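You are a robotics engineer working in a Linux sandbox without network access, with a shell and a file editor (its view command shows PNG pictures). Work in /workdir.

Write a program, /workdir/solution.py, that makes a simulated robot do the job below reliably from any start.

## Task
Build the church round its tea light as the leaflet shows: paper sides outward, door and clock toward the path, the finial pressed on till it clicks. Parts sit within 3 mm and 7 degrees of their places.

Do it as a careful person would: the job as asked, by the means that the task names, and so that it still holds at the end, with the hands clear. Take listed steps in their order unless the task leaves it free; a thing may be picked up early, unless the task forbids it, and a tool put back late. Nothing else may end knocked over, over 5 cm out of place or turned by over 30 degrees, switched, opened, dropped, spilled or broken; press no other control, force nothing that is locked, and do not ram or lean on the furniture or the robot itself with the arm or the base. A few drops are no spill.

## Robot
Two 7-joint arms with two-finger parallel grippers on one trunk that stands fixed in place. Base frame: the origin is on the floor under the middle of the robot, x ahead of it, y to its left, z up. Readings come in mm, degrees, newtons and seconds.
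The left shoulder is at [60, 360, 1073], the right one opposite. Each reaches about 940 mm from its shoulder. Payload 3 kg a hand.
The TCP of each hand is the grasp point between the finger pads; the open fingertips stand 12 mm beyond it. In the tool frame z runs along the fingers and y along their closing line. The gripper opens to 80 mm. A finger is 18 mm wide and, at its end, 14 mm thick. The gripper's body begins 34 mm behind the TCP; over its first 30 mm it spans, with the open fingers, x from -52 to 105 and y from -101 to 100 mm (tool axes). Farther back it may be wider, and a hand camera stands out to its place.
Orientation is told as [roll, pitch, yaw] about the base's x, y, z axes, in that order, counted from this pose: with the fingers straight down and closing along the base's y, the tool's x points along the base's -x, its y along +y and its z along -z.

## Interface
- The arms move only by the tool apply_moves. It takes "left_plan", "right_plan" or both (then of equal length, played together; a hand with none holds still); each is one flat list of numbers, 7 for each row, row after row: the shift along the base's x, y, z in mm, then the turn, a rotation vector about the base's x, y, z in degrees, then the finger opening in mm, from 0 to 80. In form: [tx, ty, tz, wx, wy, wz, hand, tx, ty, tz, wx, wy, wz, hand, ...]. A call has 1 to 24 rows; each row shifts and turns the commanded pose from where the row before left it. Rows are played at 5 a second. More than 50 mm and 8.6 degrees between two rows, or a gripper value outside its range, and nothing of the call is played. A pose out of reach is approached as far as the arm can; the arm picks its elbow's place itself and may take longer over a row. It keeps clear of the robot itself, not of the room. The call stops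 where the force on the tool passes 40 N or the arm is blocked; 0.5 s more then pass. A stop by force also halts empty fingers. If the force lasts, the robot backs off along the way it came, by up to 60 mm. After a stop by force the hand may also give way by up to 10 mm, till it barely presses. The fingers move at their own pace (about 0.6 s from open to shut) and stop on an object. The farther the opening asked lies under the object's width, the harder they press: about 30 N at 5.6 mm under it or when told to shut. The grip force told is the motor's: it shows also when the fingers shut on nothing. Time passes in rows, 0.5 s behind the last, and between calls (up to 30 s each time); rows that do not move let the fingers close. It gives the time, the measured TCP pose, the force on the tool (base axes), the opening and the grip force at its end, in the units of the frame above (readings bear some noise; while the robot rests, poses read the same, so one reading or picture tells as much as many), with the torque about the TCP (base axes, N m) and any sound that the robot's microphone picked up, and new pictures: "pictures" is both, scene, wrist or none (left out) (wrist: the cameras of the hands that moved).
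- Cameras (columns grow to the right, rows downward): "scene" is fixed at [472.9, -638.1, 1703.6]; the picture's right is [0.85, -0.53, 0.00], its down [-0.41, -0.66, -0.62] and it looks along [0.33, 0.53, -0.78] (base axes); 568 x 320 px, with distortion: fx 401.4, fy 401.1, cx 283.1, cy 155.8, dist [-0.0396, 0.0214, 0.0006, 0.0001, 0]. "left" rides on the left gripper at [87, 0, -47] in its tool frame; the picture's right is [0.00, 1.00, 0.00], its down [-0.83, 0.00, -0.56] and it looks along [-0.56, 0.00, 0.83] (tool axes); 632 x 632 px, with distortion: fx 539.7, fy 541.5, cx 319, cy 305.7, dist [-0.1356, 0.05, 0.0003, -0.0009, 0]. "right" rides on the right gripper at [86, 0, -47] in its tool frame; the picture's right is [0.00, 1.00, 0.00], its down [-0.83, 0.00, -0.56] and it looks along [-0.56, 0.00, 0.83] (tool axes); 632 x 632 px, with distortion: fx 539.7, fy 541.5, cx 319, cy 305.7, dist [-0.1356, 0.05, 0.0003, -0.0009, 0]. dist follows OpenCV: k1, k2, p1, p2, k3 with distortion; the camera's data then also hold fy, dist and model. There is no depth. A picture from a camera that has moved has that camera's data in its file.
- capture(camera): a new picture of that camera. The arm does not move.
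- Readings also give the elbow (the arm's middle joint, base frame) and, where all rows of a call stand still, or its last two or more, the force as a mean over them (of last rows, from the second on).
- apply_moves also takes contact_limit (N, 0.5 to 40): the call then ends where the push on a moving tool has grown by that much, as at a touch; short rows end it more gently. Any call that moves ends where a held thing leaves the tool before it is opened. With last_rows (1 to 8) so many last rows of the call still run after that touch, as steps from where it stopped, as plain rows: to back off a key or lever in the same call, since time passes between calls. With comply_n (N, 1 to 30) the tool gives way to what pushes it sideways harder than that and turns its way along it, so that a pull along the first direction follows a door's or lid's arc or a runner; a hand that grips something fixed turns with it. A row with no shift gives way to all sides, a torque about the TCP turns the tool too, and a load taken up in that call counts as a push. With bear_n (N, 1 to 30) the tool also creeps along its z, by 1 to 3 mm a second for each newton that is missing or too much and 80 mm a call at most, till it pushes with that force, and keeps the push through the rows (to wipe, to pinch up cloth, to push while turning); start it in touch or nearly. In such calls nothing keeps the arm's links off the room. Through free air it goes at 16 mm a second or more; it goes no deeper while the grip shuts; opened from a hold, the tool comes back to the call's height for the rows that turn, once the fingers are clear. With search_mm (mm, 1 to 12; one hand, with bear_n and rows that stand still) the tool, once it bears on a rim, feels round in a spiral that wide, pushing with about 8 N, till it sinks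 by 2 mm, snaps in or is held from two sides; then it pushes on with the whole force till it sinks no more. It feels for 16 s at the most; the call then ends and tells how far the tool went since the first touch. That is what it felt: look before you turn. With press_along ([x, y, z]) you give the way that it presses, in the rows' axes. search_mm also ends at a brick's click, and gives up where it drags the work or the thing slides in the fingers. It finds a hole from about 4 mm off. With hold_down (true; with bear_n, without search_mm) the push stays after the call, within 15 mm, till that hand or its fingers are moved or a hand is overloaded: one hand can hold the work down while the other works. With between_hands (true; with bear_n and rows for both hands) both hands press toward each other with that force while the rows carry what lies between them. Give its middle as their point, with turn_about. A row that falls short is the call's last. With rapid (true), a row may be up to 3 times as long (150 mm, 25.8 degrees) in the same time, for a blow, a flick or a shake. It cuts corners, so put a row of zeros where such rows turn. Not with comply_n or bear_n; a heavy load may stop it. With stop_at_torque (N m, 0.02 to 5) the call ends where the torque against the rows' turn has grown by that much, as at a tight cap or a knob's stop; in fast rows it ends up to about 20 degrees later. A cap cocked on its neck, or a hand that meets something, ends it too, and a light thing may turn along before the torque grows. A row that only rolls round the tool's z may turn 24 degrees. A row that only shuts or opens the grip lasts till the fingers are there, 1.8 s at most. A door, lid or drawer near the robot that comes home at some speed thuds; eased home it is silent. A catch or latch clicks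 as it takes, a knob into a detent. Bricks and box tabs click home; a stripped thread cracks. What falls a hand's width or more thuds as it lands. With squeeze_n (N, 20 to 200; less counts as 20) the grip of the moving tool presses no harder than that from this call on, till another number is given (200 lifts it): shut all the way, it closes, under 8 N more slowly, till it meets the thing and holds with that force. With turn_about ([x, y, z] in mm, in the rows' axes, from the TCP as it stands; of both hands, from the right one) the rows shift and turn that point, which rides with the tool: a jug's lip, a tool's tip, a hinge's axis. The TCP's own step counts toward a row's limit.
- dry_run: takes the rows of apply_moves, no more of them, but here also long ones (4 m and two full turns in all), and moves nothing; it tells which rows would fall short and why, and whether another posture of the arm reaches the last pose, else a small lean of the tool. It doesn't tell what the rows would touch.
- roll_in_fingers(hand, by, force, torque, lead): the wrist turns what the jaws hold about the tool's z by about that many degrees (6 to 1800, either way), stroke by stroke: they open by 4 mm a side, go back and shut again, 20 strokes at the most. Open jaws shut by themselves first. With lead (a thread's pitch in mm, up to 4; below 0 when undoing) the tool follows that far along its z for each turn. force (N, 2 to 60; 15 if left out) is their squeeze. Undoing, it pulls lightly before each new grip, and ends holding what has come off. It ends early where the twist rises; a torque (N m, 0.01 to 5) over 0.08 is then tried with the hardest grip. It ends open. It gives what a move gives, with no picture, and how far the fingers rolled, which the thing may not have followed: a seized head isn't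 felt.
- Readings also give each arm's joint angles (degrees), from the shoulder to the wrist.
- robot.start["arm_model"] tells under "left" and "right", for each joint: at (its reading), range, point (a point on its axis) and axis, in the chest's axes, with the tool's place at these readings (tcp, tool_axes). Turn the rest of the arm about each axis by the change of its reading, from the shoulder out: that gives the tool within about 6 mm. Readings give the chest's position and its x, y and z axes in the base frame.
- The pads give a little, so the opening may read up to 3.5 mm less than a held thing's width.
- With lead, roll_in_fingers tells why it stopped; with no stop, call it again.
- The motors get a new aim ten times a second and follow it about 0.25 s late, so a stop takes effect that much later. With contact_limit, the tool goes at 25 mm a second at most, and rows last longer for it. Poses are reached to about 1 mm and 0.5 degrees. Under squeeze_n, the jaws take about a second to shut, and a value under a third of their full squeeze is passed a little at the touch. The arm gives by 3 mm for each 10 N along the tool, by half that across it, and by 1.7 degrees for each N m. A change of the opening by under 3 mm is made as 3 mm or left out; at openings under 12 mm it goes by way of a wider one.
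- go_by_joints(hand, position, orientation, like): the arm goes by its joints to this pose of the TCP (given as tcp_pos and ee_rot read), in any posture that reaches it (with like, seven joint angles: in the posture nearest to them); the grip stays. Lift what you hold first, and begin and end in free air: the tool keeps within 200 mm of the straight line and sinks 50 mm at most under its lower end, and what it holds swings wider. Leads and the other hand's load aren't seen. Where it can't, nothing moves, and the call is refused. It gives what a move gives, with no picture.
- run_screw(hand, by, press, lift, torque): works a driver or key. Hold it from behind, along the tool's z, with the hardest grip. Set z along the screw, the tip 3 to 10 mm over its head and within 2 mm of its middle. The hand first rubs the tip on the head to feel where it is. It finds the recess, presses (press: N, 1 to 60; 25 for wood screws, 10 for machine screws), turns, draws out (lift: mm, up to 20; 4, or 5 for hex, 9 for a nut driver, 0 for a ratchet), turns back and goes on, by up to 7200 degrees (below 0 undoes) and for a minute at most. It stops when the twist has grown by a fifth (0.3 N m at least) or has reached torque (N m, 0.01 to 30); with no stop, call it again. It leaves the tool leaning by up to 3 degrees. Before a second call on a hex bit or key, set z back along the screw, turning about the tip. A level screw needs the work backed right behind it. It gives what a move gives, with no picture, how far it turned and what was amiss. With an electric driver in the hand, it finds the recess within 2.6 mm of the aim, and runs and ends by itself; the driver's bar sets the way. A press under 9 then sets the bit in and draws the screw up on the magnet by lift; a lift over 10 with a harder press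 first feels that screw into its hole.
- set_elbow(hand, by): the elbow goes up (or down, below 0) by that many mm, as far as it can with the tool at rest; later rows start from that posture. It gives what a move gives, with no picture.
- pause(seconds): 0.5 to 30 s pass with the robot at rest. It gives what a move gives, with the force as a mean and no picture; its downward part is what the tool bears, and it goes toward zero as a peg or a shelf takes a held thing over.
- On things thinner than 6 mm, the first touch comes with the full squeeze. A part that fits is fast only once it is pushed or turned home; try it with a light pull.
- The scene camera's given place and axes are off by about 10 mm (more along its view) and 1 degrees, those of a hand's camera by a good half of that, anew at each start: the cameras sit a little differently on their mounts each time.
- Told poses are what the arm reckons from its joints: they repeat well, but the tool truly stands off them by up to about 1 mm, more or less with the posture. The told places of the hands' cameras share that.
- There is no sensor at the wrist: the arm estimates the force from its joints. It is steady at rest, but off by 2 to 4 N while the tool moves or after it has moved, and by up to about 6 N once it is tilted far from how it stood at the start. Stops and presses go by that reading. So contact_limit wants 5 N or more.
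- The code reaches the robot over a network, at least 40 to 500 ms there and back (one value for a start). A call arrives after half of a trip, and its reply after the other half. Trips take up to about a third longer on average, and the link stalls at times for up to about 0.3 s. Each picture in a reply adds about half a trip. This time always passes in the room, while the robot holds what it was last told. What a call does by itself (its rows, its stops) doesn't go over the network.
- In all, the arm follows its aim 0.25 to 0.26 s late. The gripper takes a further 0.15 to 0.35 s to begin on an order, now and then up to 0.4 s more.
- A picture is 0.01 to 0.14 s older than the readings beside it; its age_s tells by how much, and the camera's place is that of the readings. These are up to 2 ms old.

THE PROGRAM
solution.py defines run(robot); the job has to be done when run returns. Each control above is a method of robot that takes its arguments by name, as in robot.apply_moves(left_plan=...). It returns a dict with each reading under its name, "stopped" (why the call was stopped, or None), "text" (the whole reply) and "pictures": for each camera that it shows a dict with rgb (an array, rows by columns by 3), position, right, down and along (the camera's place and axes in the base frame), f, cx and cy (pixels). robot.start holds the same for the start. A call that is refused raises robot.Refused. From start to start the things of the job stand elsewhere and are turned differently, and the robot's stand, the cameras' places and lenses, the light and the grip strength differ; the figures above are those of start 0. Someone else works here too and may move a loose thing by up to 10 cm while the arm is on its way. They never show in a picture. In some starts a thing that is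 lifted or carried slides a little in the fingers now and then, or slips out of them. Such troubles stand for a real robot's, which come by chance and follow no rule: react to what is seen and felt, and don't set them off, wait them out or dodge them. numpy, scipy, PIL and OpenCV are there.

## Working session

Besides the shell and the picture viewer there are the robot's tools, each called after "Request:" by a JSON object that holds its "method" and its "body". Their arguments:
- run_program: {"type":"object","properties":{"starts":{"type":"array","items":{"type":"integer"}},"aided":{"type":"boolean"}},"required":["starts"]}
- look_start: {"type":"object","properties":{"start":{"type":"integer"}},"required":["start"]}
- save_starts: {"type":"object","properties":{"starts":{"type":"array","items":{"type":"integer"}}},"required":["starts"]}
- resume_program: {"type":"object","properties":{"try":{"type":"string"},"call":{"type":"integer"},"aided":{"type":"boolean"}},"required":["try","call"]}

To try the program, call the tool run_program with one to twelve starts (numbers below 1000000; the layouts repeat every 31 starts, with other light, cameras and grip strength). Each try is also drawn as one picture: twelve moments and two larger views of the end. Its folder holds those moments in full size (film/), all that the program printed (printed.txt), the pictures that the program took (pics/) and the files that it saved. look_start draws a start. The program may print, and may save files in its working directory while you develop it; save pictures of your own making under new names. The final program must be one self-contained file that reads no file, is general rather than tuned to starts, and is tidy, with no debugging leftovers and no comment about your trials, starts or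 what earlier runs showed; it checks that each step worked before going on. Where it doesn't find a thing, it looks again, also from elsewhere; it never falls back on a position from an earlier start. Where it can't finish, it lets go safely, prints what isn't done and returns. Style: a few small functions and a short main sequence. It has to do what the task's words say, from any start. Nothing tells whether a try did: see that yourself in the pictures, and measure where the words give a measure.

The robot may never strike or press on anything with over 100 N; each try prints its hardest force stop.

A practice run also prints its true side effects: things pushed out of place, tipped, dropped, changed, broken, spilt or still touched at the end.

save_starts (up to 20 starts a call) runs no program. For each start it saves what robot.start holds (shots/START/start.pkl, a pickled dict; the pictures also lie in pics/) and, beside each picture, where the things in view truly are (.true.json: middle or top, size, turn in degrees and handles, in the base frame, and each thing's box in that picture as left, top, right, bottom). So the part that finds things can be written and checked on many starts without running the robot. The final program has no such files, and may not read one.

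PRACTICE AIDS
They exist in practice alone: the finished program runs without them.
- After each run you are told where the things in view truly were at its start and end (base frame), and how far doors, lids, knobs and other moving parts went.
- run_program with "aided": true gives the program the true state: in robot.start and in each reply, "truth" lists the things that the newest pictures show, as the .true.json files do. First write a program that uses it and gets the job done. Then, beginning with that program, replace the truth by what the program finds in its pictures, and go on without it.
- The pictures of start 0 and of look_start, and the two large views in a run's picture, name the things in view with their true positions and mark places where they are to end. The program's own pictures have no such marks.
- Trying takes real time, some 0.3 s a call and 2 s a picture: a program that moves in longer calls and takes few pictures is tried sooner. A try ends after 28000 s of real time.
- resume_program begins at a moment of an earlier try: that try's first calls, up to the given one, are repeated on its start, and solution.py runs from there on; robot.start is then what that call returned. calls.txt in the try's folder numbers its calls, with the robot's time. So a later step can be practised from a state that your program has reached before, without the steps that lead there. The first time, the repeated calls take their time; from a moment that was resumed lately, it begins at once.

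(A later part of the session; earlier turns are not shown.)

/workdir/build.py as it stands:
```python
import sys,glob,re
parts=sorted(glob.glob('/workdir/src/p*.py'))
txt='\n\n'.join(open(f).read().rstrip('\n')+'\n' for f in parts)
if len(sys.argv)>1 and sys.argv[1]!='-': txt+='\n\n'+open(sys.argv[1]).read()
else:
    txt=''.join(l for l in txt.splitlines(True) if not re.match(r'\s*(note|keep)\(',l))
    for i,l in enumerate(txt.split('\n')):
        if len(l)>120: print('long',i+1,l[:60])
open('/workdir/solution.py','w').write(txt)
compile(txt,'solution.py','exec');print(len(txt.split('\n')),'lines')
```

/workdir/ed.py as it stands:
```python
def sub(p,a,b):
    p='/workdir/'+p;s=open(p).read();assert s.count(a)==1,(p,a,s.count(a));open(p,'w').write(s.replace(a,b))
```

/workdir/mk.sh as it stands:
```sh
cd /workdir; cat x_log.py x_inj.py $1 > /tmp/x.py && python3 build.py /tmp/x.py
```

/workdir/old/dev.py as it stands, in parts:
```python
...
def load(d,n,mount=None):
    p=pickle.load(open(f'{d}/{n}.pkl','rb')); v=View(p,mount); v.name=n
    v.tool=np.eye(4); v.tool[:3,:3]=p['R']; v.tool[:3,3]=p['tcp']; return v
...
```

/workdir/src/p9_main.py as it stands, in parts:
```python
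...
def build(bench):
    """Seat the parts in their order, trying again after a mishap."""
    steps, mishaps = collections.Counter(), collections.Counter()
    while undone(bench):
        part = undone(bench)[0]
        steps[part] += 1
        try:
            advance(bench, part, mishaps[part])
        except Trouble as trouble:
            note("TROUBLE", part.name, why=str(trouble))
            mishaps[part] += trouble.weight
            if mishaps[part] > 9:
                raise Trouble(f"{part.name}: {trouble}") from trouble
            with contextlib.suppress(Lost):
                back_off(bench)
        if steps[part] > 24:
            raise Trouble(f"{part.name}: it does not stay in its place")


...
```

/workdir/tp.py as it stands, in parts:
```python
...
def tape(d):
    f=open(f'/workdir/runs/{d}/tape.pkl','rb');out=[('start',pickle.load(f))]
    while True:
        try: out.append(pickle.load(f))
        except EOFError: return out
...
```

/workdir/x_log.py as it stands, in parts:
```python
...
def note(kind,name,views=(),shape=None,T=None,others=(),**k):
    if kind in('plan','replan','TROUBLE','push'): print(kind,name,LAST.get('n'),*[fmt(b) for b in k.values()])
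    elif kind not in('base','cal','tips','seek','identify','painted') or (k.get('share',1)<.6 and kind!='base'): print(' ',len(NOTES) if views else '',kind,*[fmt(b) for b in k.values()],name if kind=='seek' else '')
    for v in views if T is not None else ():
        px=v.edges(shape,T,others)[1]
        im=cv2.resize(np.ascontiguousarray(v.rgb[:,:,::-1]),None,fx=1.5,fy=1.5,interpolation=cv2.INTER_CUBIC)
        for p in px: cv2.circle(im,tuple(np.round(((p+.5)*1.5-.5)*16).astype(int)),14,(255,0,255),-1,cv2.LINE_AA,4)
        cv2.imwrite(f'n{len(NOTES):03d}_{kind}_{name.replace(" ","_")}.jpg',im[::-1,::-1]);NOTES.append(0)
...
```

```bash
cd /workdir && python3 - <<'E'
from ed import sub
sub('src/p9_main.py','''    except Trouble as trouble:
        print(''','''    except (Trouble, ValueError, robot.Refused) as trouble:
        note("CRASH", "", why=repr(trouble))
        print(''')
sub('x_log.py',"""    if kind in('plan',""","""    if kind=='CRASH':
        if not k['why'].startswith('Trouble'): print('CRASH',traceback.format_exc()[-700:])
    elif kind in('plan',""")
E
python3 build.py x_log.py
```

```text
2050 lines
```

Request:
{"method": "run_program", "body": {"starts": [242,243,244,245,246,247,248,249,250,251], "aided": true}}

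```text
start 242: the program ran to its end; ended at 829 s after 523 calls; force stops 0; side effects: none; picture: runs/043_start242/film.png
truly, at the start (base frame, mm): church base middle [652.0, -32.0, 951.0], turned -90.0 degrees; battery tea light middle [546.0, -193.0, 928.0], turned -98.0 degrees; window wall middle [600.0, 218.0, 949.0], turned -102.0 degrees; window wall middle [641.0, 209.0, 949.0], turned -102.0 degrees; red door gable middle [682.0, 201.0, 975.0], turned -102.0 degrees; blue window gable middle [723.0, 192.0, 975.0], turned -102.0 degrees; church roof middle [718.0, -226.0, 955.0], turned -77.0 degrees; clock block middle [589.0, -276.0, 929.0], turned -74.0 degrees; belfry middle [597.0, -359.0, 934.0], turned -102.0 degrees; spire middle [660.0, -399.0, 941.0], turned 9.0 degrees; snowy tree middle [711.0, 355.0, 957.0], turned -68.0 degrees; snowy tree middle [780.0, 106.0, 957.0], turned -25.0 degrees; finial middle [792.0, -352.0, 919.0], turned 77.0 degrees; red mailer middle [387.0, 620.0, 911.0], turned -45.0 degrees; red mailer right outer wall middle [480.0, 526.0, 911.0], turned to -0.0 degrees (shut 90.0, open 0.0); red mailer front wall middle [325.0, 558.0, 911.0], turned to 0.0 degrees (shut 90.0, open 0.0)
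truly, at the end (base frame, mm): church base middle [652.0, -32.0, 951.0], turned -90.0 degrees; window wall middle [652.0, -80.0, 963.0], turned 0.0 degrees; red door gable middle [600.0, -32.0, 989.0], turned -90.0 degrees; church roof middle [652.0, -32.0, 1040.0], turned -90.0 degrees; clock block middle [627.0, -32.0, 1097.0], turned -90.0 degrees; belfry middle [627.0, -32.0, 1132.0], turned 180.0 degrees; spire middle [627.0, -32.0, 1179.0], turned 178.0 degrees; snowy tree middle [622.0, -130.0, 970.0], turned -13.0 degrees; snowy tree middle [622.0, 66.0, 970.0], turned -25.0 degrees; finial middle [627.0, -32.0, 1218.0], turned -162.0 degrees; red mailer front wall middle [325.0, 558.0, 911.0], turned to 0.0 degrees (shut 90.0, open 0.0); red mailer right front ear middle [410.0, 475.0, 911.0], turned to -0.0 degrees (shut 90.0, open 0.0); red mailer middle [387.0, 620.0, 911.0], turned -45.0 degrees; red mailer right outer wall middle [480.0, 526.0, 911.0], turned to -0.0 degrees (shut 90.0, open 0.0); red mailer left front ear middle [242.0, 643.0, 911.0], turned to -0.0 degrees (shut 90.0, open 0.0); red mailer right wall top middle [507.0, 500.0, 911.0], turned to 0.0 degrees (shut 90.0, open 0.0)
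truly, parts that move: red mailer right outer wall turns from 90 (shut) to 0 (open) degrees: -0 at the start, -0 to -0 on the way, -0 at the end; red mailer front wall turns from 90 (shut) to 0 (open) degrees: 0 at the start, 0 to 0 on the way, 0 at the end; red mailer right front ear turns from 90 (shut) to 0 (open) degrees: -0 at the start, -0 to -0 on the way, -0 at the end; red mailer right inner wall turns from 90 (shut) to 0 (open) degrees: 0 at the start, 0 to 0 on the way, 0 at the end; red mailer right wall top turns from 90 (shut) to 0 (open) degrees: 0 at the start, 0 to 0 on the way, 0 at the end; red mailer left front ear turns from 90 (shut) to 0 (open) degrees: -0 at the start, -0 to -0 on the way, -0 at the end

start 243: the program ran to its end; ended at 1082 s after 665 calls; force stops 0; side effects: none; picture: runs/043_start243/film.png
truly, at the start (base frame, mm): church base middle [652.0, -32.0, 951.0], turned -90.0 degrees; battery tea light middle [558.0, -196.0, 928.0], turned -140.0 degrees; window wall middle [653.0, 182.0, 949.0], turned -101.0 degrees; window wall middle [694.0, 173.0, 949.0], turned -101.0 degrees; red door gable middle [735.0, 165.0, 975.0], turned -101.0 degrees; blue window gable middle [776.0, 157.0, 975.0], turned -101.0 degrees; church roof middle [695.0, -247.0, 955.0], turned -115.0 degrees; clock block middle [597.0, -313.0, 929.0], turned -92.0 degrees; belfry middle [650.0, -382.0, 934.0], turned 47.0 degrees; spire middle [856.0, -408.0, 941.0], turned 151.0 degrees; snowy tree middle [573.0, 244.0, 957.0], turned -26.0 degrees; snowy tree middle [708.0, 363.0, 957.0], turned -128.0 degrees; finial middle [767.0, -380.0, 919.0], turned 88.0 degrees; wall holder middle [714.0, 169.0, 919.0],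 turned -101.0 degrees; house ornament middle [552.0, 354.0, 919.0], turned -40.0 degrees
truly, at the end (base frame, mm): church base middle [652.0, -32.0, 951.0], turned -90.0 degrees; window wall middle [652.0, -80.0, 963.0], turned 0.0 degrees; red door gable middle [600.0, -32.0, 989.0], turned -90.0 degrees; church roof middle [653.0, -32.0, 1040.0], turned -90.0 degrees; clock block middle [628.0, -32.0, 1097.0], turned -90.0 degrees; belfry middle [628.0, -32.0, 1132.0], turned 90.0 degrees; spire middle [628.0, -32.0, 1179.0], turned 90.0 degrees; snowy tree middle [622.0, -129.0, 970.0], turned -132.0 degrees; snowy tree middle [622.0, 67.0, 970.0], turned 124.0 degrees; finial middle [628.0, -32.0, 1218.0], turned -158.0 degrees; red mailer right inner wall middle [533.0, 474.0, 911.0], turned to 0.0 degrees (shut 90.0, open 0.0)
truly, parts that move: red mailer right inner wall turns from 90 (shut) to 0 (open) degrees: 0 at the start, 0 to 0 on the way, 0 at the end; red mailer front wall turns from 90 (shut) to 0 (open) degrees: 0 at the start, 0 to 0 on the way, 0 at the end; red mailer right front ear turns from 90 (shut) to 0 (open) degrees: -0 at the start, -0 to -0 on the way, -0 at the end; red mailer right outer wall turns from 90 (shut) to 0 (open) degrees: -0 at the start, -0 to -0 on the way, -0 at the end

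start 244: the program ran to its end; ended at 832 s after 549 calls; force stops 0; side effects: none; picture: runs/043_start244/film.png
truly, at the start (base frame, mm): church base middle [652.0, -32.0, 951.0], turned -90.0 degrees; battery tea light middle [860.0, -389.0, 928.0], turned -19.0 degrees; window wall middle [602.0, 184.0, 949.0], turned -98.0 degrees; window wall middle [643.0, 178.0, 949.0], turned -98.0 degrees; red door gable middle [685.0, 172.0, 975.0], turned -98.0 degrees; blue window gable middle [726.0, 166.0, 975.0], turned -98.0 degrees; church roof middle [730.0, -267.0, 955.0], turned -60.0 degrees; clock block middle [640.0, -339.0, 929.0], turned -53.0 degrees; belfry middle [570.0, -303.0, 934.0], turned -118.0 degrees; spire middle [581.0, -231.0, 941.0], turned -112.0 degrees; snowy tree middle [743.0, 384.0, 957.0], turned -17.0 degrees; snowy tree middle [817.0, 250.0, 957.0], turned -40.0 degrees; finial middle [665.0, -418.0, 919.0], turned -114.0 degrees; wall holder middle [664.0, 175.0, 919.0], turned -98.0 degrees; house ornament middle [552.0, 354.0, 919.0], turned -40.0 degrees
truly, at the end (base frame, mm): church base middle [652.0, -32.0, 951.0], turned -90.0 degrees; window wall middle [652.0, -80.0, 963.0], turned 0.0 degrees; window wall middle [652.0, 16.0, 963.0], turned 180.0 degrees; red door gable middle [600.0, -32.0, 989.0], turned -90.0 degrees; church roof middle [652.0, -32.0, 1040.0], turned -90.0 degrees; clock block middle [627.0, -32.0, 1097.0], turned -90.0 degrees; belfry middle [627.0, -32.0, 1132.0], turned -91.0 degrees; spire middle [627.0, -32.0, 1179.0], turned 90.0 degrees; snowy tree middle [622.0, -130.0, 970.0], turned 44.0 degrees; snowy tree middle [621.0, 66.0, 970.0], turned -132.0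 degrees; finial middle [627.0, -32.0, 1218.0], turned -147.0 degrees; red mailer right inner wall middle [533.0, 474.0, 911.0], turned to 0.0 degrees (shut 90.0, open 0.0)
truly, parts that move: red mailer right inner wall turns from 90 (shut) to 0 (open) degrees: 0 at the start, 0 to 0 on the way, 0 at the end; red mailer front wall turns from 90 (shut) to 0 (open) degrees: 0 at the start, 0 to 0 on the way, 0 at the end; red mailer right outer wall turns from 90 (shut) to 0 (open) degrees: -0 at the start, -0 to -0 on the way, -0 at the end; red mailer right front ear turns from 90 (shut) to 0 (open) degrees: -0 at the start, -0 to -0 on the way, -0 at the end; red mailer right wall top turns from 90 (shut) to 0 (open) degrees: 0 at the start, 0 to 0 on the way, 0 at the end

start 245: the program ran to its end; ended at 823 s after 553 calls; force stops 0; side effects: none; picture: runs/043_start245/film.png
truly, at the start (base frame, mm): church base middle [652.0, -32.0, 951.0], turned -90.0 degrees; battery tea light middle [720.0, -242.0, 928.0], turned -26.0 degrees; window wall middle [595.0, 180.0, 949.0], turned -81.0 degrees; window wall middle [637.0, 186.0, 949.0], turned -81.0 degrees; red door gable middle [678.0, 193.0, 975.0], turned -81.0 degrees; blue window gable middle [720.0, 199.0, 975.0], turned -81.0 degrees; church roof middle [835.0, -314.0, 955.0], turned -140.0 degrees; clock block middle [596.0, -247.0, 929.0], turned 114.0 degrees; belfry middle [642.0, -354.0, 934.0], turned -104.0 degrees; spire middle [721.0, -355.0, 941.0], turned -138.0 degrees; snowy tree middle [700.0, 359.0, 957.0], turned -62.0 degrees; snowy tree middle [780.0, 373.0, 957.0], turned -96.0 degrees; finial middle [686.0, -313.0, 919.0], turned 95.0 degrees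; wall holder middle [658.0, 190.0, 919.0], turned -81.0 degrees; house ornament middle [552.0, 354.0, 919.0], turned -40.0 degrees
truly, at the end (base frame, mm): church base middle [652.0, -32.0, 951.0], turned -90.0 degrees; window wall middle [652.0, -80.0, 963.0], turned 0.0 degrees; red door gable middle [600.0, -32.0, 989.0], turned -90.0 degrees; church roof middle [652.0, -32.0, 1040.0], turned -90.0 degrees; clock block middle [627.0, -32.0, 1097.0], turned -89.0 degrees; belfry middle [627.0, -33.0, 1132.0], turned -179.0 degrees; spire middle [626.0, -33.0, 1179.0], turned 1.0 degrees; snowy tree middle [622.0, -129.0, 970.0], turned -3.0 degrees; snowy tree middle [621.0, 66.0, 970.0], turned 157.0 degrees; finial middle [626.0, -33.0, 1218.0], turned -145.0 degrees; red mailer front wall middle [325.0, 558.0, 911.0], turned to 0.0 degrees (shut 90.0, open 0.0); red mailer right front ear middle [410.0, 475.0, 911.0], turned to -0.0 degrees (shut 90.0, open 0.0); red mailer middle [387.0, 620.0, 911.0], turned -45.0 degrees; red mailer left front ear middle [242.0, 643.0, 911.0], turned to -0.0 degrees (shut 90.0, open 0.0); red mailer right outer wall middle [480.0, 526.0, 911.0], turned to -0.0 degrees (shut 90.0, open 0.0); red mailer right wall top middle [507.0, 500.0, 911.0], turned to 0.0 degrees (shut 90.0, open 0.0)
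truly, parts that move: red mailer front wall turns from 90 (shut) to 0 (open) degrees: 0 at the start, 0 to 0 on the way, 0 at the end; red mailer right front ear turns from 90 (shut) to 0 (open) degrees: -0 at the start, -0 to -0 on the way, -0 at the end; red mailer right back ear turns from 90 (shut) to 0 (open) degrees: 0 at the start, 0 to 0 on the way, 0 at the end; red mailer left front ear turns from 90 (shut) to 0 (open) degrees: -0 at the start, -0 to -0 on the way, -0 at the end; red mailer right outer wall turns from 90 (shut) to 0 (open) degrees: -0 at the start, -0 to -0 on the way, -0 at the end; red mailer right wall top turns from 90 (shut) to 0 (open) degrees: 0 at the start, 0 to 0 on the way, 0 at the end

start 246: the program ran to its end; ended at 1282 s after 636 calls; force stops 0; side effects: none; picture: runs/043_start246/film.png
truly, at the start (base frame, mm): church base middle [652.0, -32.0, 951.0], turned -90.0 degrees; battery tea light middle [546.0, -271.0, 928.0], turned 78.0 degrees; window wall middle [601.0, 199.0, 949.0], turned -111.0 degrees; window wall middle [640.0, 184.0, 949.0], turned -111.0 degrees; red door gable middle [679.0, 169.0, 975.0], turned -111.0 degrees; blue window gable middle [719.0, 154.0, 975.0], turned -111.0 degrees; church roof middle [705.0, -244.0, 955.0], turned -90.0 degrees; clock block middle [865.0, -323.0, 929.0], turned 171.0 degrees; belfry middle [676.0, -400.0, 934.0], turned -6.0 degrees; spire middle [861.0, -421.0, 941.0], turned 139.0 degrees; snowy tree middle [674.0, 355.0, 957.0], turned 100.0 degrees; snowy tree middle [747.0, 272.0, 957.0], turned -72.0 degrees; finial middle [774.0, -453.0, 919.0], turned -158.0 degrees; wall holder middle [660.0, 177.0, 919.0], turned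 -111.0 degrees; house ornament middle [551.0, 354.0, 919.0], turned -40.0 degrees
truly, at the end (base frame, mm): church base middle [652.0, -32.0, 951.0], turned -90.0 degrees; window wall middle [652.0, -80.0, 963.0], turned 0.0 degrees; red door gable middle [600.0, -31.0, 989.0], turned -90.0 degrees; church roof middle [652.0, -31.0, 1040.0], turned -90.0 degrees; clock block middle [627.0, -32.0, 1097.0], turned -90.0 degrees; belfry middle [627.0, -31.0, 1132.0], turned -90.0 degrees; spire middle [628.0, -31.0, 1179.0], turned 180.0 degrees; snowy tree middle [622.0, -130.0, 970.0], turned 159.0 degrees; snowy tree middle [622.0, 67.0, 970.0], turned -178.0 degrees; finial middle [628.0, -31.0, 1218.0], turned -147.0 degrees; red mailer right front ear middle [409.0, 475.0, 911.0], turned to -0.0 degrees (shut 90.0, open 0.0); red mailer right outer wall middle [480.0, 527.0, 911.0], turned to -0.0 degrees (shut 90.0, open 0.0); red mailer right wall top middle [507.0, 500.0, 911.0], turned to 0.0 degrees (shut 90.0, open 0.0); red mailer right inner wall middle [533.0, 474.0, 911.0], turned to 0.0 degrees (shut 90.0, open 0.0); red mailer right back ear middle [532.0, 598.0, 911.0], turned to 0.0 degrees (shut 90.0, open 0.0)
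truly, parts that move: red mailer right inner wall turns from 90 (shut) to 0 (open) degrees: 0 at the start, 0 to 0 on the way, 0 at the end; red mailer right front ear turns from 90 (shut) to 0 (open) degrees: -0 at the start, -0 to -0 on the way, -0 at the end; red mailer right outer wall turns from 90 (shut) to 0 (open) degrees: -0 at the start, -0 to -0 on the way, -0 at the end; red mailer right wall top turns from 90 (shut) to 0 (open) degrees: 0 at the start, 0 to 0 on the way, 0 at the end; red mailer front wall turns from 90 (shut) to 0 (open) degrees: 0 at the start, 0 to 0 on the way, 0 at the end; red mailer right back ear turns from 90 (shut) to 0 (open) degrees: 0 at the start, 0 to 0 on the way, 0 at the end

start 247: the program ran to its end; ended at 880 s after 565 calls; force stops 0; side effects: none; picture: runs/043_start247/film.png
truly, at the start (base frame, mm): church base middle [652.0, -32.0, 951.0], turned -90.0 degrees; battery tea light middle [545.0, -192.0, 928.0], turned -35.0 degrees; window wall middle [593.0, 185.0, 949.0], turned -94.0 degrees; window wall middle [635.0, 182.0, 949.0], turned -94.0 degrees; red door gable middle [677.0, 179.0, 975.0], turned -94.0 degrees; blue window gable middle [719.0, 176.0, 975.0], turned -94.0 degrees; church roof middle [706.0, -241.0, 955.0], turned -82.0 degrees; clock block middle [842.0, -375.0, 929.0], turned 180.0 degrees; belfry middle [549.0, -292.0, 934.0], turned 70.0 degrees; spire middle [766.0, -476.0, 941.0], turned -160.0 degrees; snowy tree middle [798.0, 273.0, 957.0], turned -13.0 degrees; snowy tree middle [726.0, 328.0, 957.0], turned 77.0 degrees; finial middle [637.0, -341.0, 919.0], turned 135.0 degrees; wall holder middle [656.0, 180.0, 919.0], turned -94.0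 degrees; house ornament middle [551.0, 354.0, 919.0], turned -40.0 degrees
truly, at the end (base frame, mm): church base middle [652.0, -32.0, 951.0], turned -90.0 degrees; window wall middle [651.0, -79.0, 963.0], turned 0.0 degrees; red door gable middle [600.0, -32.0, 989.0], turned -90.0 degrees; church roof middle [652.0, -32.0, 1040.0], turned -90.0 degrees; clock block middle [627.0, -31.0, 1097.0], turned -90.0 degrees; belfry middle [626.0, -31.0, 1132.0], turned 180.0 degrees; spire middle [626.0, -31.0, 1179.0], turned 90.0 degrees; snowy tree middle [622.0, 67.0, 970.0], turned -119.0 degrees; snowy tree middle [622.0, -130.0, 970.0], turned 136.0 degrees; finial middle [626.0, -31.0, 1218.0], turned -146.0 degrees; red mailer front wall middle [325.0, 558.0, 911.0], turned to 0.0 degrees (shut 90.0, open 0.0); red mailer right front ear middle [409.0, 475.0, 911.0], turned to -0.0 degrees (shut 90.0, open 0.0); red mailer middle [387.0, 620.0, 911.0], turned -45.0 degrees; red mailer right outer wall middle [480.0, 527.0, 911.0], turned to -0.0 degrees (shut 90.0, open 0.0); red mailer right wall top middle [507.0, 500.0, 911.0], turned to 0.0 degrees (shut 90.0, open 0.0); red mailer back wall middle [449.0, 683.0, 911.0], turned to -0.0 degrees (shut 90.0, open 0.0)
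truly, parts that move: red mailer front wall turns from 90 (shut) to 0 (open) degrees: 0 at the start, 0 to 0 on the way, 0 at the end; red mailer right front ear turns from 90 (shut) to 0 (open) degrees: -0 at the start, -0 to -0 on the way, -0 at the end; red mailer right outer wall turns from 90 (shut) to 0 (open) degrees: -0 at the start, -0 to -0 on the way, -0 at the end; red mailer right back ear turns from 90 (shut) to 0 (open) degrees: 0 at the start, 0 to 0 on the way, 0 at the end; red mailer right wall top turns from 90 (shut) to 0 (open) degrees: 0 at the start, 0 to 0 on the way, 0 at the end; red mailer back wall turns from 90 (shut) to 0 (open) degrees: -0 at the start, -0 to -0 on the way, -0 at the end

start 248: the program ran to its end; ended at 1202 s after 617 calls; force stops 0; side effects: none; picture: runs/043_start248/film.png
truly, at the start (base frame, mm): church base middle [652.0, -32.0, 951.0], turned -90.0 degrees; battery tea light middle [562.0, -196.0, 928.0], turned 26.0 degrees; window wall middle [598.0, 233.0, 949.0], turned -115.0 degrees; window wall middle [636.0, 215.0, 949.0], turned -115.0 degrees; red door gable middle [674.0, 197.0, 975.0], turned -115.0 degrees; blue window gable middle [712.0, 179.0, 975.0], turned -115.0 degrees; church roof middle [705.0, -244.0, 955.0], turned -90.0 degrees; clock block middle [766.0, -364.0, 929.0], turned 34.0 degrees; belfry middle [632.0, -359.0, 934.0], turned 50.0 degrees; spire middle [896.0, -335.0, 941.0], turned -126.0 degrees; snowy tree middle [682.0, 354.0, 957.0], turned 13.0 degrees; snowy tree middle [753.0, 300.0, 957.0], turned 166.0 degrees; finial middle [818.0, -333.0, 919.0], turned -25.0 degrees; wall holder middle [655.0, 206.0, 919.0], turned -115.0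 degrees; house ornament middle [552.0, 354.0, 919.0], turned -40.0 degrees; glitter tin middle [620.0, 422.0, 919.0], turned -45.0 degrees
truly, at the end (base frame, mm): church base middle [652.0, -32.0, 951.0], turned -90.0 degrees; window wall middle [651.0, -80.0, 963.0], turned 0.0 degrees; red door gable middle [600.0, -32.0, 989.0], turned -90.0 degrees; church roof middle [653.0, -32.0, 1040.0], turned -90.0 degrees; clock block middle [627.0, -32.0, 1097.0], turned -90.0 degrees; belfry middle [627.0, -32.0, 1132.0], turned 90.0 degrees; spire middle [627.0, -32.0, 1179.0], turned 180.0 degrees; snowy tree middle [622.0, -129.0, 970.0], turned 72.0 degrees; snowy tree middle [622.0, 67.0, 970.0], turned 61.0 degrees; finial middle [627.0, -32.0, 1218.0], turned -37.0 degrees; red mailer front wall middle [325.0, 558.0, 911.0], turned to 0.0 degrees (shut 90.0, open 0.0); red mailer right front ear middle [410.0, 475.0, 911.0], turned to -0.0 degrees (shut 90.0, open 0.0); red mailer middle [387.0, 620.0, 911.0], turned -45.0 degrees; red mailer right outer wall middle [480.0, 526.0, 911.0], turned to -0.0 degrees (shut 90.0, open 0.0); red mailer left front ear middle [242.0, 643.0, 911.0], turned to -0.0 degrees (shut 90.0, open 0.0); red mailer right wall top middle [507.0, 500.0, 911.0], turned to 0.0 degrees (shut 90.0, open 0.0)
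truly, parts that move: red mailer front wall turns from 90 (shut) to 0 (open) degrees: 0 at the start, 0 to 0 on the way, 0 at the end; red mailer right front ear turns from 90 (shut) to 0 (open) degrees: -0 at the start, -0 to -0 on the way, -0 at the end; red mailer right inner wall turns from 90 (shut) to 0 (open) degrees: 0 at the start, 0 to 0 on the way, 0 at the end; red mailer right wall top turns from 90 (shut) to 0 (open) degrees: 0 at the start, 0 to 0 on the way, 0 at the end; red mailer right outer wall turns from 90 (shut) to 0 (open) degrees: -0 at the start, -0 to -0 on the way, -0 at the end; red mailer left front ear turns from 90 (shut) to 0 (open) degrees: -0 at the start, -0 to -0 on the way, -0 at the end

start 249: the program ran to its end; ended at 887 s after 528 calls; force stops 0; side effects: none; picture: runs/043_start249/film.png
truly, at the start (base frame, mm): church base middle [652.0, -32.0, 951.0], turned -90.0 degrees; battery tea light middle [574.0, -212.0, 928.0], turned -55.0 degrees; window wall middle [595.0, 201.0, 949.0], turned -105.0 degrees; window wall middle [636.0, 190.0, 949.0], turned -105.0 degrees; red door gable middle [676.0, 180.0, 975.0], turned -105.0 degrees; blue window gable middle [717.0, 169.0, 975.0], turned -105.0 degrees; church roof middle [705.0, -244.0, 955.0], turned -90.0 degrees; clock block middle [603.0, -293.0, 929.0], turned -56.0 degrees; belfry middle [848.0, -353.0, 934.0], turned 95.0 degrees; spire middle [662.0, -385.0, 941.0], turned -133.0 degrees; snowy tree middle [689.0, 370.0, 957.0], turned 101.0 degrees; snowy tree middle [847.0, 113.0, 957.0], turned -171.0 degrees; finial middle [776.0, -449.0, 919.0], turned 138.0 degrees; wall holder middle [656.0, 185.0, 919.0],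 turned -105.0 degrees
truly, at the end (base frame, mm): church base middle [652.0, -32.0, 951.0], turned -90.0 degrees; window wall middle [652.0, -80.0, 963.0], turned 0.0 degrees; red door gable middle [600.0, -31.0, 989.0], turned -90.0 degrees; church roof middle [652.0, -32.0, 1040.0], turned -90.0 degrees; clock block middle [627.0, -32.0, 1097.0], turned -90.0 degrees; belfry middle [627.0, -32.0, 1132.0], turned -91.0 degrees; spire middle [627.0, -32.0, 1179.0], turned 90.0 degrees; snowy tree middle [622.0, -129.0, 970.0], turned -19.0 degrees; snowy tree middle [622.0, 66.0, 970.0], turned 96.0 degrees; finial middle [627.0, -32.0, 1218.0], turned -144.0 degrees; red mailer front wall middle [325.0, 558.0, 911.0], turned to 0.0 degrees (shut 90.0, open 0.0); red mailer right front ear middle [409.0, 475.0, 911.0], turned to -0.0 degrees (shut 90.0, open 0.0); red mailer middle [387.0, 620.0, 911.0], turned -45.0 degrees; red mailer right outer wall middle [480.0, 527.0, 911.0], turned to -0.0 degrees (shut 90.0, open 0.0); red mailer left front ear middle [241.0, 643.0, 911.0], turned to -0.0 degrees (shut 90.0, open 0.0); red mailer right wall top middle [507.0, 500.0, 911.0], turned to 0.0 degrees (shut 90.0, open 0.0)
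truly, parts that move: red mailer right inner wall turns from 90 (shut) to 0 (open) degrees: 0 at the start, 0 to 0 on the way, 0 at the end; red mailer right wall top turns from 90 (shut) to 0 (open) degrees: 0 at the start, 0 to 0 on the way, 0 at the end; red mailer left front ear turns from 90 (shut) to 0 (open) degrees: -0 at the start, -0 to -0 on the way, -0 at the end; red mailer front wall turns from 90 (shut) to 0 (open) degrees: 0 at the start, 0 to 0 on the way, 0 at the end; red mailer right front ear turns from 90 (shut) to 0 (open) degrees: -0 at the start, -0 to -0 on the way, -0 at the end; red mailer right outer wall turns from 90 (shut) to 0 (open) degrees: -0 at the start, -0 to -0 on the way, -0 at the end

start 250: the program ran to its end; ended at 937 s after 579 calls; force stops 0; side effects: none; picture: runs/043_start250/film.png
truly, at the start (base frame, mm): church base middle [652.0, -32.0, 951.0], turned -90.0 degrees; battery tea light middle [707.0, -375.0, 928.0], turned 99.0 degrees; window wall middle [593.0, 178.0, 949.0], turned -93.0 degrees; window wall middle [635.0, 175.0, 949.0], turned -93.0 degrees; red door gable middle [677.0, 173.0, 975.0], turned -93.0 degrees; blue window gable middle [719.0, 171.0, 975.0], turned -93.0 degrees; church roof middle [748.0, -209.0, 955.0], turned -71.0 degrees; clock block middle [559.0, -210.0, 929.0], turned -61.0 degrees; belfry middle [575.0, -284.0, 934.0], turned 117.0 degrees; spire middle [660.0, -319.0, 941.0], turned 104.0 degrees; snowy tree middle [796.0, 113.0, 957.0], turned -48.0 degrees; snowy tree middle [754.0, 278.0, 957.0], turned -147.0 degrees; finial middle [817.0, -359.0, 919.0], turned -12.0 degrees; wall holder middle [656.0, 174.0, 919.0], turned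 -93.0 degrees; house ornament middle [551.0, 354.0, 919.0], turned -40.0 degrees; glitter tin middle [620.0, 422.0, 919.0], turned -45.0 degrees
truly, at the end (base frame, mm): church base middle [652.0, -32.0, 951.0], turned -90.0 degrees; window wall middle [652.0, -79.0, 963.0], turned 0.0 degrees; red door gable middle [600.0, -31.0, 989.0], turned -90.0 degrees; church roof middle [651.0, -31.0, 1040.0], turned -90.0 degrees; clock block middle [627.0, -31.0, 1097.0], turned -90.0 degrees; belfry middle [627.0, -31.0, 1132.0], turned -90.0 degrees; spire middle [627.0, -32.0, 1179.0], turned -91.0 degrees; snowy tree middle [622.0, -130.0, 970.0], turned 116.0 degrees; snowy tree middle [622.0, 66.0, 970.0], turned -6.0 degrees; finial middle [627.0, -32.0, 1218.0], turned -28.0 degrees; red mailer front wall middle [325.0, 558.0, 911.0], turned to 0.0 degrees (shut 90.0, open 0.0); red mailer right front ear middle [409.0, 475.0, 911.0], turned to -0.0 degrees (shut 90.0, open 0.0); red mailer middle [387.0, 620.0, 911.0], turned -45.0 degrees; red mailer right outer wall middle [480.0, 527.0, 911.0], turned to -0.0 degrees (shut 90.0, open 0.0); red mailer left front ear middle [241.0, 643.0, 911.0], turned to -0.0 degrees (shut 90.0, open 0.0); red mailer right wall top middle [507.0, 500.0, 911.0], turned to 0.0 degrees (shut 90.0, open 0.0)
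truly, parts that move: red mailer front wall turns from 90 (shut) to 0 (open) degrees: 0 at the start, 0 to 0 on the way, 0 at the end; red mailer right front ear turns from 90 (shut) to 0 (open) degrees: -0 at the start, -0 to -0 on the way, -0 at the end; red mailer right outer wall turns from 90 (shut) to 0 (open) degrees: -0 at the start, -0 to -0 on the way, -0 at the end; red mailer left front ear turns from 90 (shut) to 0 (open) degrees: -0 at the start, -0 to -0 on the way, -0 at the end; red mailer right wall top turns from 90 (shut) to 0 (open) degrees: 0 at the start, 0 to 0 on the way, 0 at the end

start 251: the program ran to its end; ended at 855 s after 534 calls; force stops 0; side effects: none; picture: runs/043_start251/film.png
truly, at the start (base frame, mm): church base middle [652.0, -32.0, 951.0], turned -90.0 degrees; battery tea light middle [743.0, -458.0, 928.0], turned 88.0 degrees; window wall middle [591.0, 185.0, 949.0], turned -90.0 degrees; window wall middle [633.0, 185.0, 949.0], turned -90.0 degrees; red door gable middle [675.0, 185.0, 975.0], turned -90.0 degrees; blue window gable middle [717.0, 186.0, 975.0], turned -90.0 degrees; church roof middle [728.0, -244.0, 955.0], turned -81.0 degrees; clock block middle [587.0, -275.0, 929.0], turned -82.0 degrees; belfry middle [595.0, -345.0, 934.0], turned -95.0 degrees; spire middle [820.0, -399.0, 941.0], turned 42.0 degrees; snowy tree middle [785.0, 383.0, 957.0], turned 137.0 degrees; snowy tree middle [791.0, 115.0, 957.0], turned -77.0 degrees; finial middle [662.0, -443.0, 919.0], turned -178.0 degrees; wall holder middle [654.0, 185.0, 919.0], turned -90.0 degrees; house ornament middle [551.0, 354.0, 919.0], turned -40.0 degrees
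truly, at the end (base frame, mm): church base middle [652.0, -32.0, 951.0], turned -90.0 degrees; window wall middle [652.0, -79.0, 963.0], turned 0.0 degrees; window wall middle [652.0, 16.0, 963.0], turned -180.0 degrees; red door gable middle [600.0, -32.0, 989.0], turned -90.0 degrees; church roof middle [652.0, -32.0, 1040.0], turned -90.0 degrees; clock block middle [627.0, -32.0, 1097.0], turned -90.0 degrees; belfry middle [627.0, -31.0, 1132.0], turned -91.0 degrees; spire middle [626.0, -31.0, 1179.0], turned 89.0 degrees; snowy tree middle [622.0, -130.0, 970.0], turned -165.0 degrees; snowy tree middle [622.0, 67.0, 970.0], turned -78.0 degrees; finial middle [626.0, -31.0, 1218.0], turned -43.0 degrees; red mailer right outer wall middle [480.0, 527.0, 911.0], turned to -0.0 degrees (shut 90.0, open 0.0); red mailer right wall top middle [507.0, 500.0, 911.0], turned to 0.0 degrees (shut 90.0, open 0.0); red mailer right inner wall middle [533.0, 474.0, 911.0], turned to 0.0 degrees (shut 90.0, open 0.0); red mailer right back ear middle [532.0, 598.0, 911.0], turned to 0.0 degrees (shut 90.0, open 0.0)
truly, parts that move: red mailer right inner wall turns from 90 (shut) to 0 (open) degrees: 0 at the start, 0 to 0 on the way, 0 at the end; red mailer right outer wall turns from 90 (shut) to 0 (open) degrees: -0 at the start, -0 to -0 on the way, -0 at the end; red mailer right wall top turns from 90 (shut) to 0 (open) degrees: 0 at the start, 0 to 0 on the way, 0 at the end; red mailer front wall turns from 90 (shut) to 0 (open) degrees: 0 at the start, 0 to 0 on the way, 0 at the end; red mailer right front ear turns from 90 (shut) to 0 (open) degrees: -0 at the start, -0 to -0 on the way, -0 at the end; red mailer right back ear turns from 90 (shut)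 to 0 (open) degrees: 0 at the start, 0 to 0 on the way, 0 at the end
```

```bash
cd /workdir && python3 sm.py 043 | cut -c1-420
```

```text
043_start242:
  tea light@49l0|SLID [-0.5 0.9 -4.6] t0 0 snap cpu80
043_start243:
  second wall@131r30|!141 the wall holder is not where it was >147r30
  roof@261r0|SLID [0.5 -0.4 2.2] t1 1
  clock block@303r0|SLID [-0.4 -0.4 3.2] t0 0
  belfry@335r0|rim 2.35 7.9|SLID [-0.4 -0.7 2.4] t0 0|rim 2.06 7.0|SLID [-0.1 -1.1 2.2] t0 0|OFF [-0.5 -2.5 0.8] t0
  finial@435r60|SLID [-2.6 -1.9 1.] t0 0|rim 0.95 7.1|SLID [-2.2 -2.5 1.6] t0 0|rim 0.83 8.9|rim 1.07 6.6|!496 it does not go in|replan finial 498 4.77 None snap|OFF [-1.8 -2.7 0.2] t0
  second tree@569l35|rim 2.73 6.8|rim 2.84 6.8 cpu89
043_start244: snap
  first tree@416l35|SLID [-0.6 -2.2 0.3] t0 0|rim 0.78 7.1|SLID [-1.5 -2.4 0.6] t0 0|rim 0.61 7.3|SLID [-1.5 -2.8 -0.2] t0 0 cpu76
043_start245:
  finial@385r60|!386 no free way for the arm|REACH 388 >388r60 snap cpu80
043_start246:
  roof@242r0|M church roof [713 -313 955] t0@252|!252 the roof is not where it was|r.96|c44:.95 t0 [713 -312 909] >283r0
  belfry@356r0|!371 slip|r.96|c57:.92 t0 [677 -400 910] >402r0 snap
  first tree@521l35|rim 0.96 7.2 cpu144
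043_start247:
  belfry@308r0|!318 the fingers did not close on it|M belfry [608 -255 934] t0@330|r.92|c49:.89 t0 [607 -255 909] >351r0 snap
  first tree@464l35|SLID [-1.4 -2. -1.6] t2 0 cpu100
043_start248:
  clock block@285r0|!294 the fingers did not close on it|M clock block [772 -289 929] t0@302|r.93|c47:.93 t0 [771 -288 909] >323r0|!335 slip|r.86|c50:.86 t0 [772 -287 909] >364r0 snap cpu128
043_start249: snap cpu95
043_start250:
  spire@338r30|SLID [3.6 -0.1 0.2] t2 0
  finial@372r90|SLID [-3.2 2. 0.4] t1 0 snap
  first tree@426l35|!448 slip|r.67|c65:.69 t71 [749 283 920] >473l35 cpu104
043_start251:
  finial@378r90|refused [-6. 25. 11. 78. 39. 93. -141.] [5. 43. 9. 51. 81. 122. -95.] snap
  first tree@428l35|SLID [-0.5 -0.4 -2.4] t1 0 cpu84
```

```bash
cd /workdir && sed -n 1,14p runs/043_start243/log.txt | sed -E 's/ +/ /g' | cut -c1-150; grep -A200 "plan roof" runs/043_start243/log.txt | grep -vE "stock|down|press|mouth|grip" | sed -E 's/ +/ /g' | cut -c1-90 | head -64 | tr '\n' '|'; echo; grep -h "mount" runs/043_start24[2456]/log.txt | sed -E 's/ +/ /g' | cut -c1-100; ls runs/043_start243 | grep -E "^n0(0|1)" | tr '\n' ' '
```

```text
 leaflet 0.79 [936.7 -18. ] 0.98 [0.8 0.1 0.5] 
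 leaflet 0.7 [856.6 495.1] 1.0 [0.5 0. 0.5] 
 leaflet 0.37 [ 522.5 -205. ] -0.27 [0.2 0.1 0.5] 
 leaflet 0.27 [523.3 36.8] -0.21 [0.4 0.2 0.4] 
 leaflet 0.27 [350.8 358.6] 0.77 [0.3 0.2 0.5] 
 mount [ -2.6 0.5 -8.6 0.2 -0.4 0.3 -2. 2.8 -10.8 -0.6] 0.24 
 mount [ 0.1 -0.3 -0.2 -0. -0. 0. 0. -0. 0.2 -0. ] 0.34 
 mount [ 3.5 -2.1 10.6 0.1 -0.1 0.5 -0.5 0.3 -0.1 0. ] 0.35 
 mount [ 0.1 -1.7 1.8 -0.1 -0. 0. -0.2 0.3 -1.9 -0. ] 0.85 
 leaflet 0.88 [940.7 -23.8] 0.98 [0.8 0. 0.5] 
 leaflet 0.61 [870.9 500.7] 1.0 [0.4 0.2 0.5] 
 leaflet 0.43 [ 790.2 -609.9] -0.98 [0.4 0. 0.5] 
 leaflet 0.43 [ 526.5 -111.1] -0.18 [0.5 0.2 0.4] 
 leaflet 0.31 [523.2 128.4] -0.32 [0.4 0.3 0.4] 
plan roof 261 r 0.0 0.0 False| 42 measure 0.89 0.67 [0.5 0.1] | SLID [ 0.5 -0.4 2.2] tilt 1 1| 43 hold 0.89 [ 0.1 -0.1 0. ] | 44 measure 0.67 0.0 [3.2 0. ] | 45 measure 0.31 0.0 [0.7 0.1] | 46 measure 0.79 0.0 [2.2 0.1] | 47 measure 0.86 0.78 [1.7 0.5] |plan clock block 303 r 0.0 0.0 False| 48 measure 0.99 0.83 [0.7 0. ] | SLID [-0.4 -0.4 3.2] tilt 0 0| 49 hold 1.0 [ 0.2 -0.7 -1.3] | 50 measure 0.73 0.45 [2.6 0. ] | 51 measure 0.57 0.77 [1. 0.5] |plan belfry 335 r 0.0 0.0 False| 52 measure 0.86 0.85 [0.8 0.3] | 53 hold 0.75 [-0. -0.2 -0.2] | 54 measure 0.7 0.8 [0.5 1.1] | rim 2.35 7.9 | SLID [-0.4 -0.7 2.4] tilt 0 0| 55 hold 0.73 [ 0. -0.2 -0.3] | 56 measure 0.67 0.88 [1.6 1. ] | rim 2.06 7.0 | SLID [-0.1 -1.1 2.2] tilt 0 0| 57 hold 0.75 [-0. -0.2 -0.2] | 58 measure 0.75 0.83 [1.3 0.5] | OFF [-0.5 -2.5 0.8] tilt 0| 59 measure 0.4 0.55 [0.7 0.9] | 60 measure 0.97 0.61 [2.7 0.2] |plan spire 398 r 0.45 30.0 False| 61 measure 0.92 0.83 [2.1 0.4] | 62 hold 0.88 [-0.7 -0.3 -0.4] | 63 measure 0.75 0.8 [2.2 0.2] | 64 measure 0.8 0.81 [0.7 0. ] |plan finial 435 r 2.59 60.0 False| 65 measure 0.82 0.74 [0.8 1.3] | SLID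 [-2.6 -1.9 1. ] tilt 0 0| 66 hold 0.78 [ 0.4 -0.7 -0.3] | 67 measure 0.92 0.14 [1.7 0.2] | rim 0.95 7.1 | SLID [-2.2 -2.5 1.6] tilt 0 0| 68 hold 0.8 [ 0.5 -0.8 -0.2] | 69 measure 0.91 0.05 [0.4 0.1] | rim 0.83 8.9 | 70 hold 0.78 [ 0.4 -0.8 -0.2] | 71 measure 0.88 0.05 [0.4 0.1] | rim 1.07 6.6 |TROUBLE finial 496 it does not go in| 72 hold 0.84 [ 0.3 -0.8 -0.1] |replan finial 498 4.77 None| 73 hold 0.78 [ 0.3 -0.8 -0. ] | 74 measure 0.94 0.16 [0.6 0.1] | HEARD snap 521| OFF [-1.8 -2.7 0.2] tilt 0| 75 measure 0.23 0.41 [0.7 0.3] | 76 measure 0.8 0.4 [1.3 0.3] |plan first tree 525 l 0.46 35.0 False| 77 tree 0.56 [1.1 0.5] | 79 measure 1.0 0.0 [3.1 0. ] | 80 measure 0.55 0.75 [0. 1.1] |plan second tree 569 l 0.56 35.0 False| 81 tree 0.57 [1.5 1. ] | 83 measure 0.8 0.13 [2.7 0.1] | rim 2.73 6.8 |
 mount [ 5.6 -1.5 -13.3 0.4 0.2 0.1 0.9 -0.6 5.9 0.1] 0.39 
 mount [ 0.1 -0.3 0.1 -0. -0. 0. 0. 0. -0.1 -0. ] 0.48 
 mount [-3.8 -0.2 -5.1 -0.2 0.4 0. -0.4 -0.3 -0.1 -0.1] 0.26 
 mount [-0.1 -0.6 0.2 -0.1 0. -0. 0. 0. -0.3 0. ] 0.36 
 mount [-2.5 2.5 0.7 0.5 -0.7 0.3 5.1 2.6 -3.1 0.2] 0.25 
 mount [ 0.2 -0.4 -0.1 -0.1 -0. 0. 0. -0. 0. -0. ] 0.3 
 mount [-2.3 0.7 2.8 -0.1 -0.4 -0.2 0.2 0.2 0.3 -0.1] 0.26 
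 mount [-0.2 -0.6 -0.4 -0.1 0. -0. 0.1 -0. 0.2 0. ] 0.45 
 mount [-3.4 -0.9 8. 0.3 -0.4 0.5 2.2 -3.8 -4.7 -0.4] 0.1 
 mount [ 0. 0.1 -0.6 -0. -0. -0. -0. -0.1 0.6 0. ] 0.26 
 mount [ 0.2 -2. 1.2 0.5 -0.2 0.2 -1. -0.3 0.2 0.1] 0.39 
 mount [-0.4 -0.1 0.2 -0. 0.1 -0. -0. 0.1 -0.1 0.1] 0.35 
 mount [-1. 1.1 10.6 0.4 0.6 -0.2 2.4 -3.2 -8. 0.6] 0.25 
 mount [ 0.2 -0. -0.4 -0. -0. 0. -0. -0.1 0.3 -0. ] 0.24 
 mount [ 1.4 -3.1 5.2 0.3 -0.5 -0.7 0.2 -0.3 -0.1 0. ] 0.29 
 mount [-0.1 -0. 0. -0. 0. -0. 0. 0. -0. 0. ] 0.29 
n000_base_base.jpg n001_cal_base.jpg n002_cal_base.jpg n003_cal_base.jpg n004_cal_base.jpg n005_tips_tips.jpg n006_tips_tips.jpg n007_tips_tips.jpg n008_tips_tips.jpg n009_cal_base.jpg n010_cal_base.jpg n011_cal_base.jpg n012_cal_base.jpg n013_tips_tips.jpg n014_tips_tips.jpg n015_tips_tips.jpg n016_tips_tips.jpg n017_measure_tea_light.jpg n018_hold_tea_light.jpg n019_measure_base.jpg 
```

```bash
cd /workdir && python3 - <<'E'
import glob,cv2,numpy as np
ims=[]
for n in(5,13,14,15,16):
    im=cv2.imread(glob.glob(f'runs/043_start243/n{n:03d}_*')[0]);ims.append(cv2.resize(im[0:260],None,fx=1.3,fy=1.3)[90:])
cv2.imwrite('my/a.png',np.vstack(ims))
E
sed -n 1,214p src/p3_view.py | grep -n "def \|class " ; cat > rp.py <<'E'
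# replay a logged run offline from its tape
from dev import *
class Tape:
    class Refused(Exception): pass
    def __init__(s,d):
        s.f=open(f'/workdir/runs/{d}/tape.pkl','rb');s.start=pickle.load(s.f);s.n=0
    def __getattr__(s,k):
        def call(**a):
            kk,r=pickle.load(s.f);assert kk==k,(kk,k,s.n)
            if r is None: raise s.Refused()
            s.n+=1;return r
        return call
E
ls *.py | tr '\n' ' '; ls -la runs/043_start243/tape.pkl
```

```text
15:def disc(radius):
19:class View:
22:    def __init__(self, picture, tool, mount, blinds):
32:    def camera(self):
35:    def lens(self, points):
43:    def project(self, points):
46:    def inside(self, pixels, border=3):
49:    def rays(self, pixels):
54:    def ground(self, pixels, z):
59:    def free(self, points, others=()):
63:    def edges(self, shape, T, others=()):
71:    def cover(self, placed):
81:    def vacant(self, others):
86:    def colours(self):
93:    def tint(self, paint):
107:    def grain(self, blur):
117:    def steps(self, pixels, normals, reach):
133:def pixel_slopes(view, points, axes):
139:def match_edges(view, shape, T, axes, reach, others):
152:def fit(views, shape, T, pivot, slack, others=(), reaches=(6, 4, 3, 2, 2)):
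170:def grid(spans, step):
177:def search(views, shape, guesses, pivot, twists, blur=2.0, others=(), keep=3, paint=False):
180:    def sample(view, image, points, weights, T):
205:def best_fit(views, shape, starts, pivot, slack, others=(), reaches=(6, 4, 3, 2, 2)):
209:def level_pivot(shape, T):
build.py dev.py dv.py ed.py f0.py f1.py f2.py f3.py f4.py fin.py kp.py mem.py mem2.py mont.py nv.py ov.py pv.py rp.py sm.py solution.py t1.py t10.py t10b.py t11.py t12.py t13.py t14.py t15.py t16.py t17.py t2.py t3.py t4.py t5.py t6.py t7.py t8.py t9.py tp.py v.py x_drop.py x_feel.py x_inj.py x_ins.py x_log.py x_mem.py x_rec.py x_tree.py x_wall.py x_wd.py -rw-r--r-- 1 agent agent 83430501 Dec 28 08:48 runs/043_start243/tape.pkl
```

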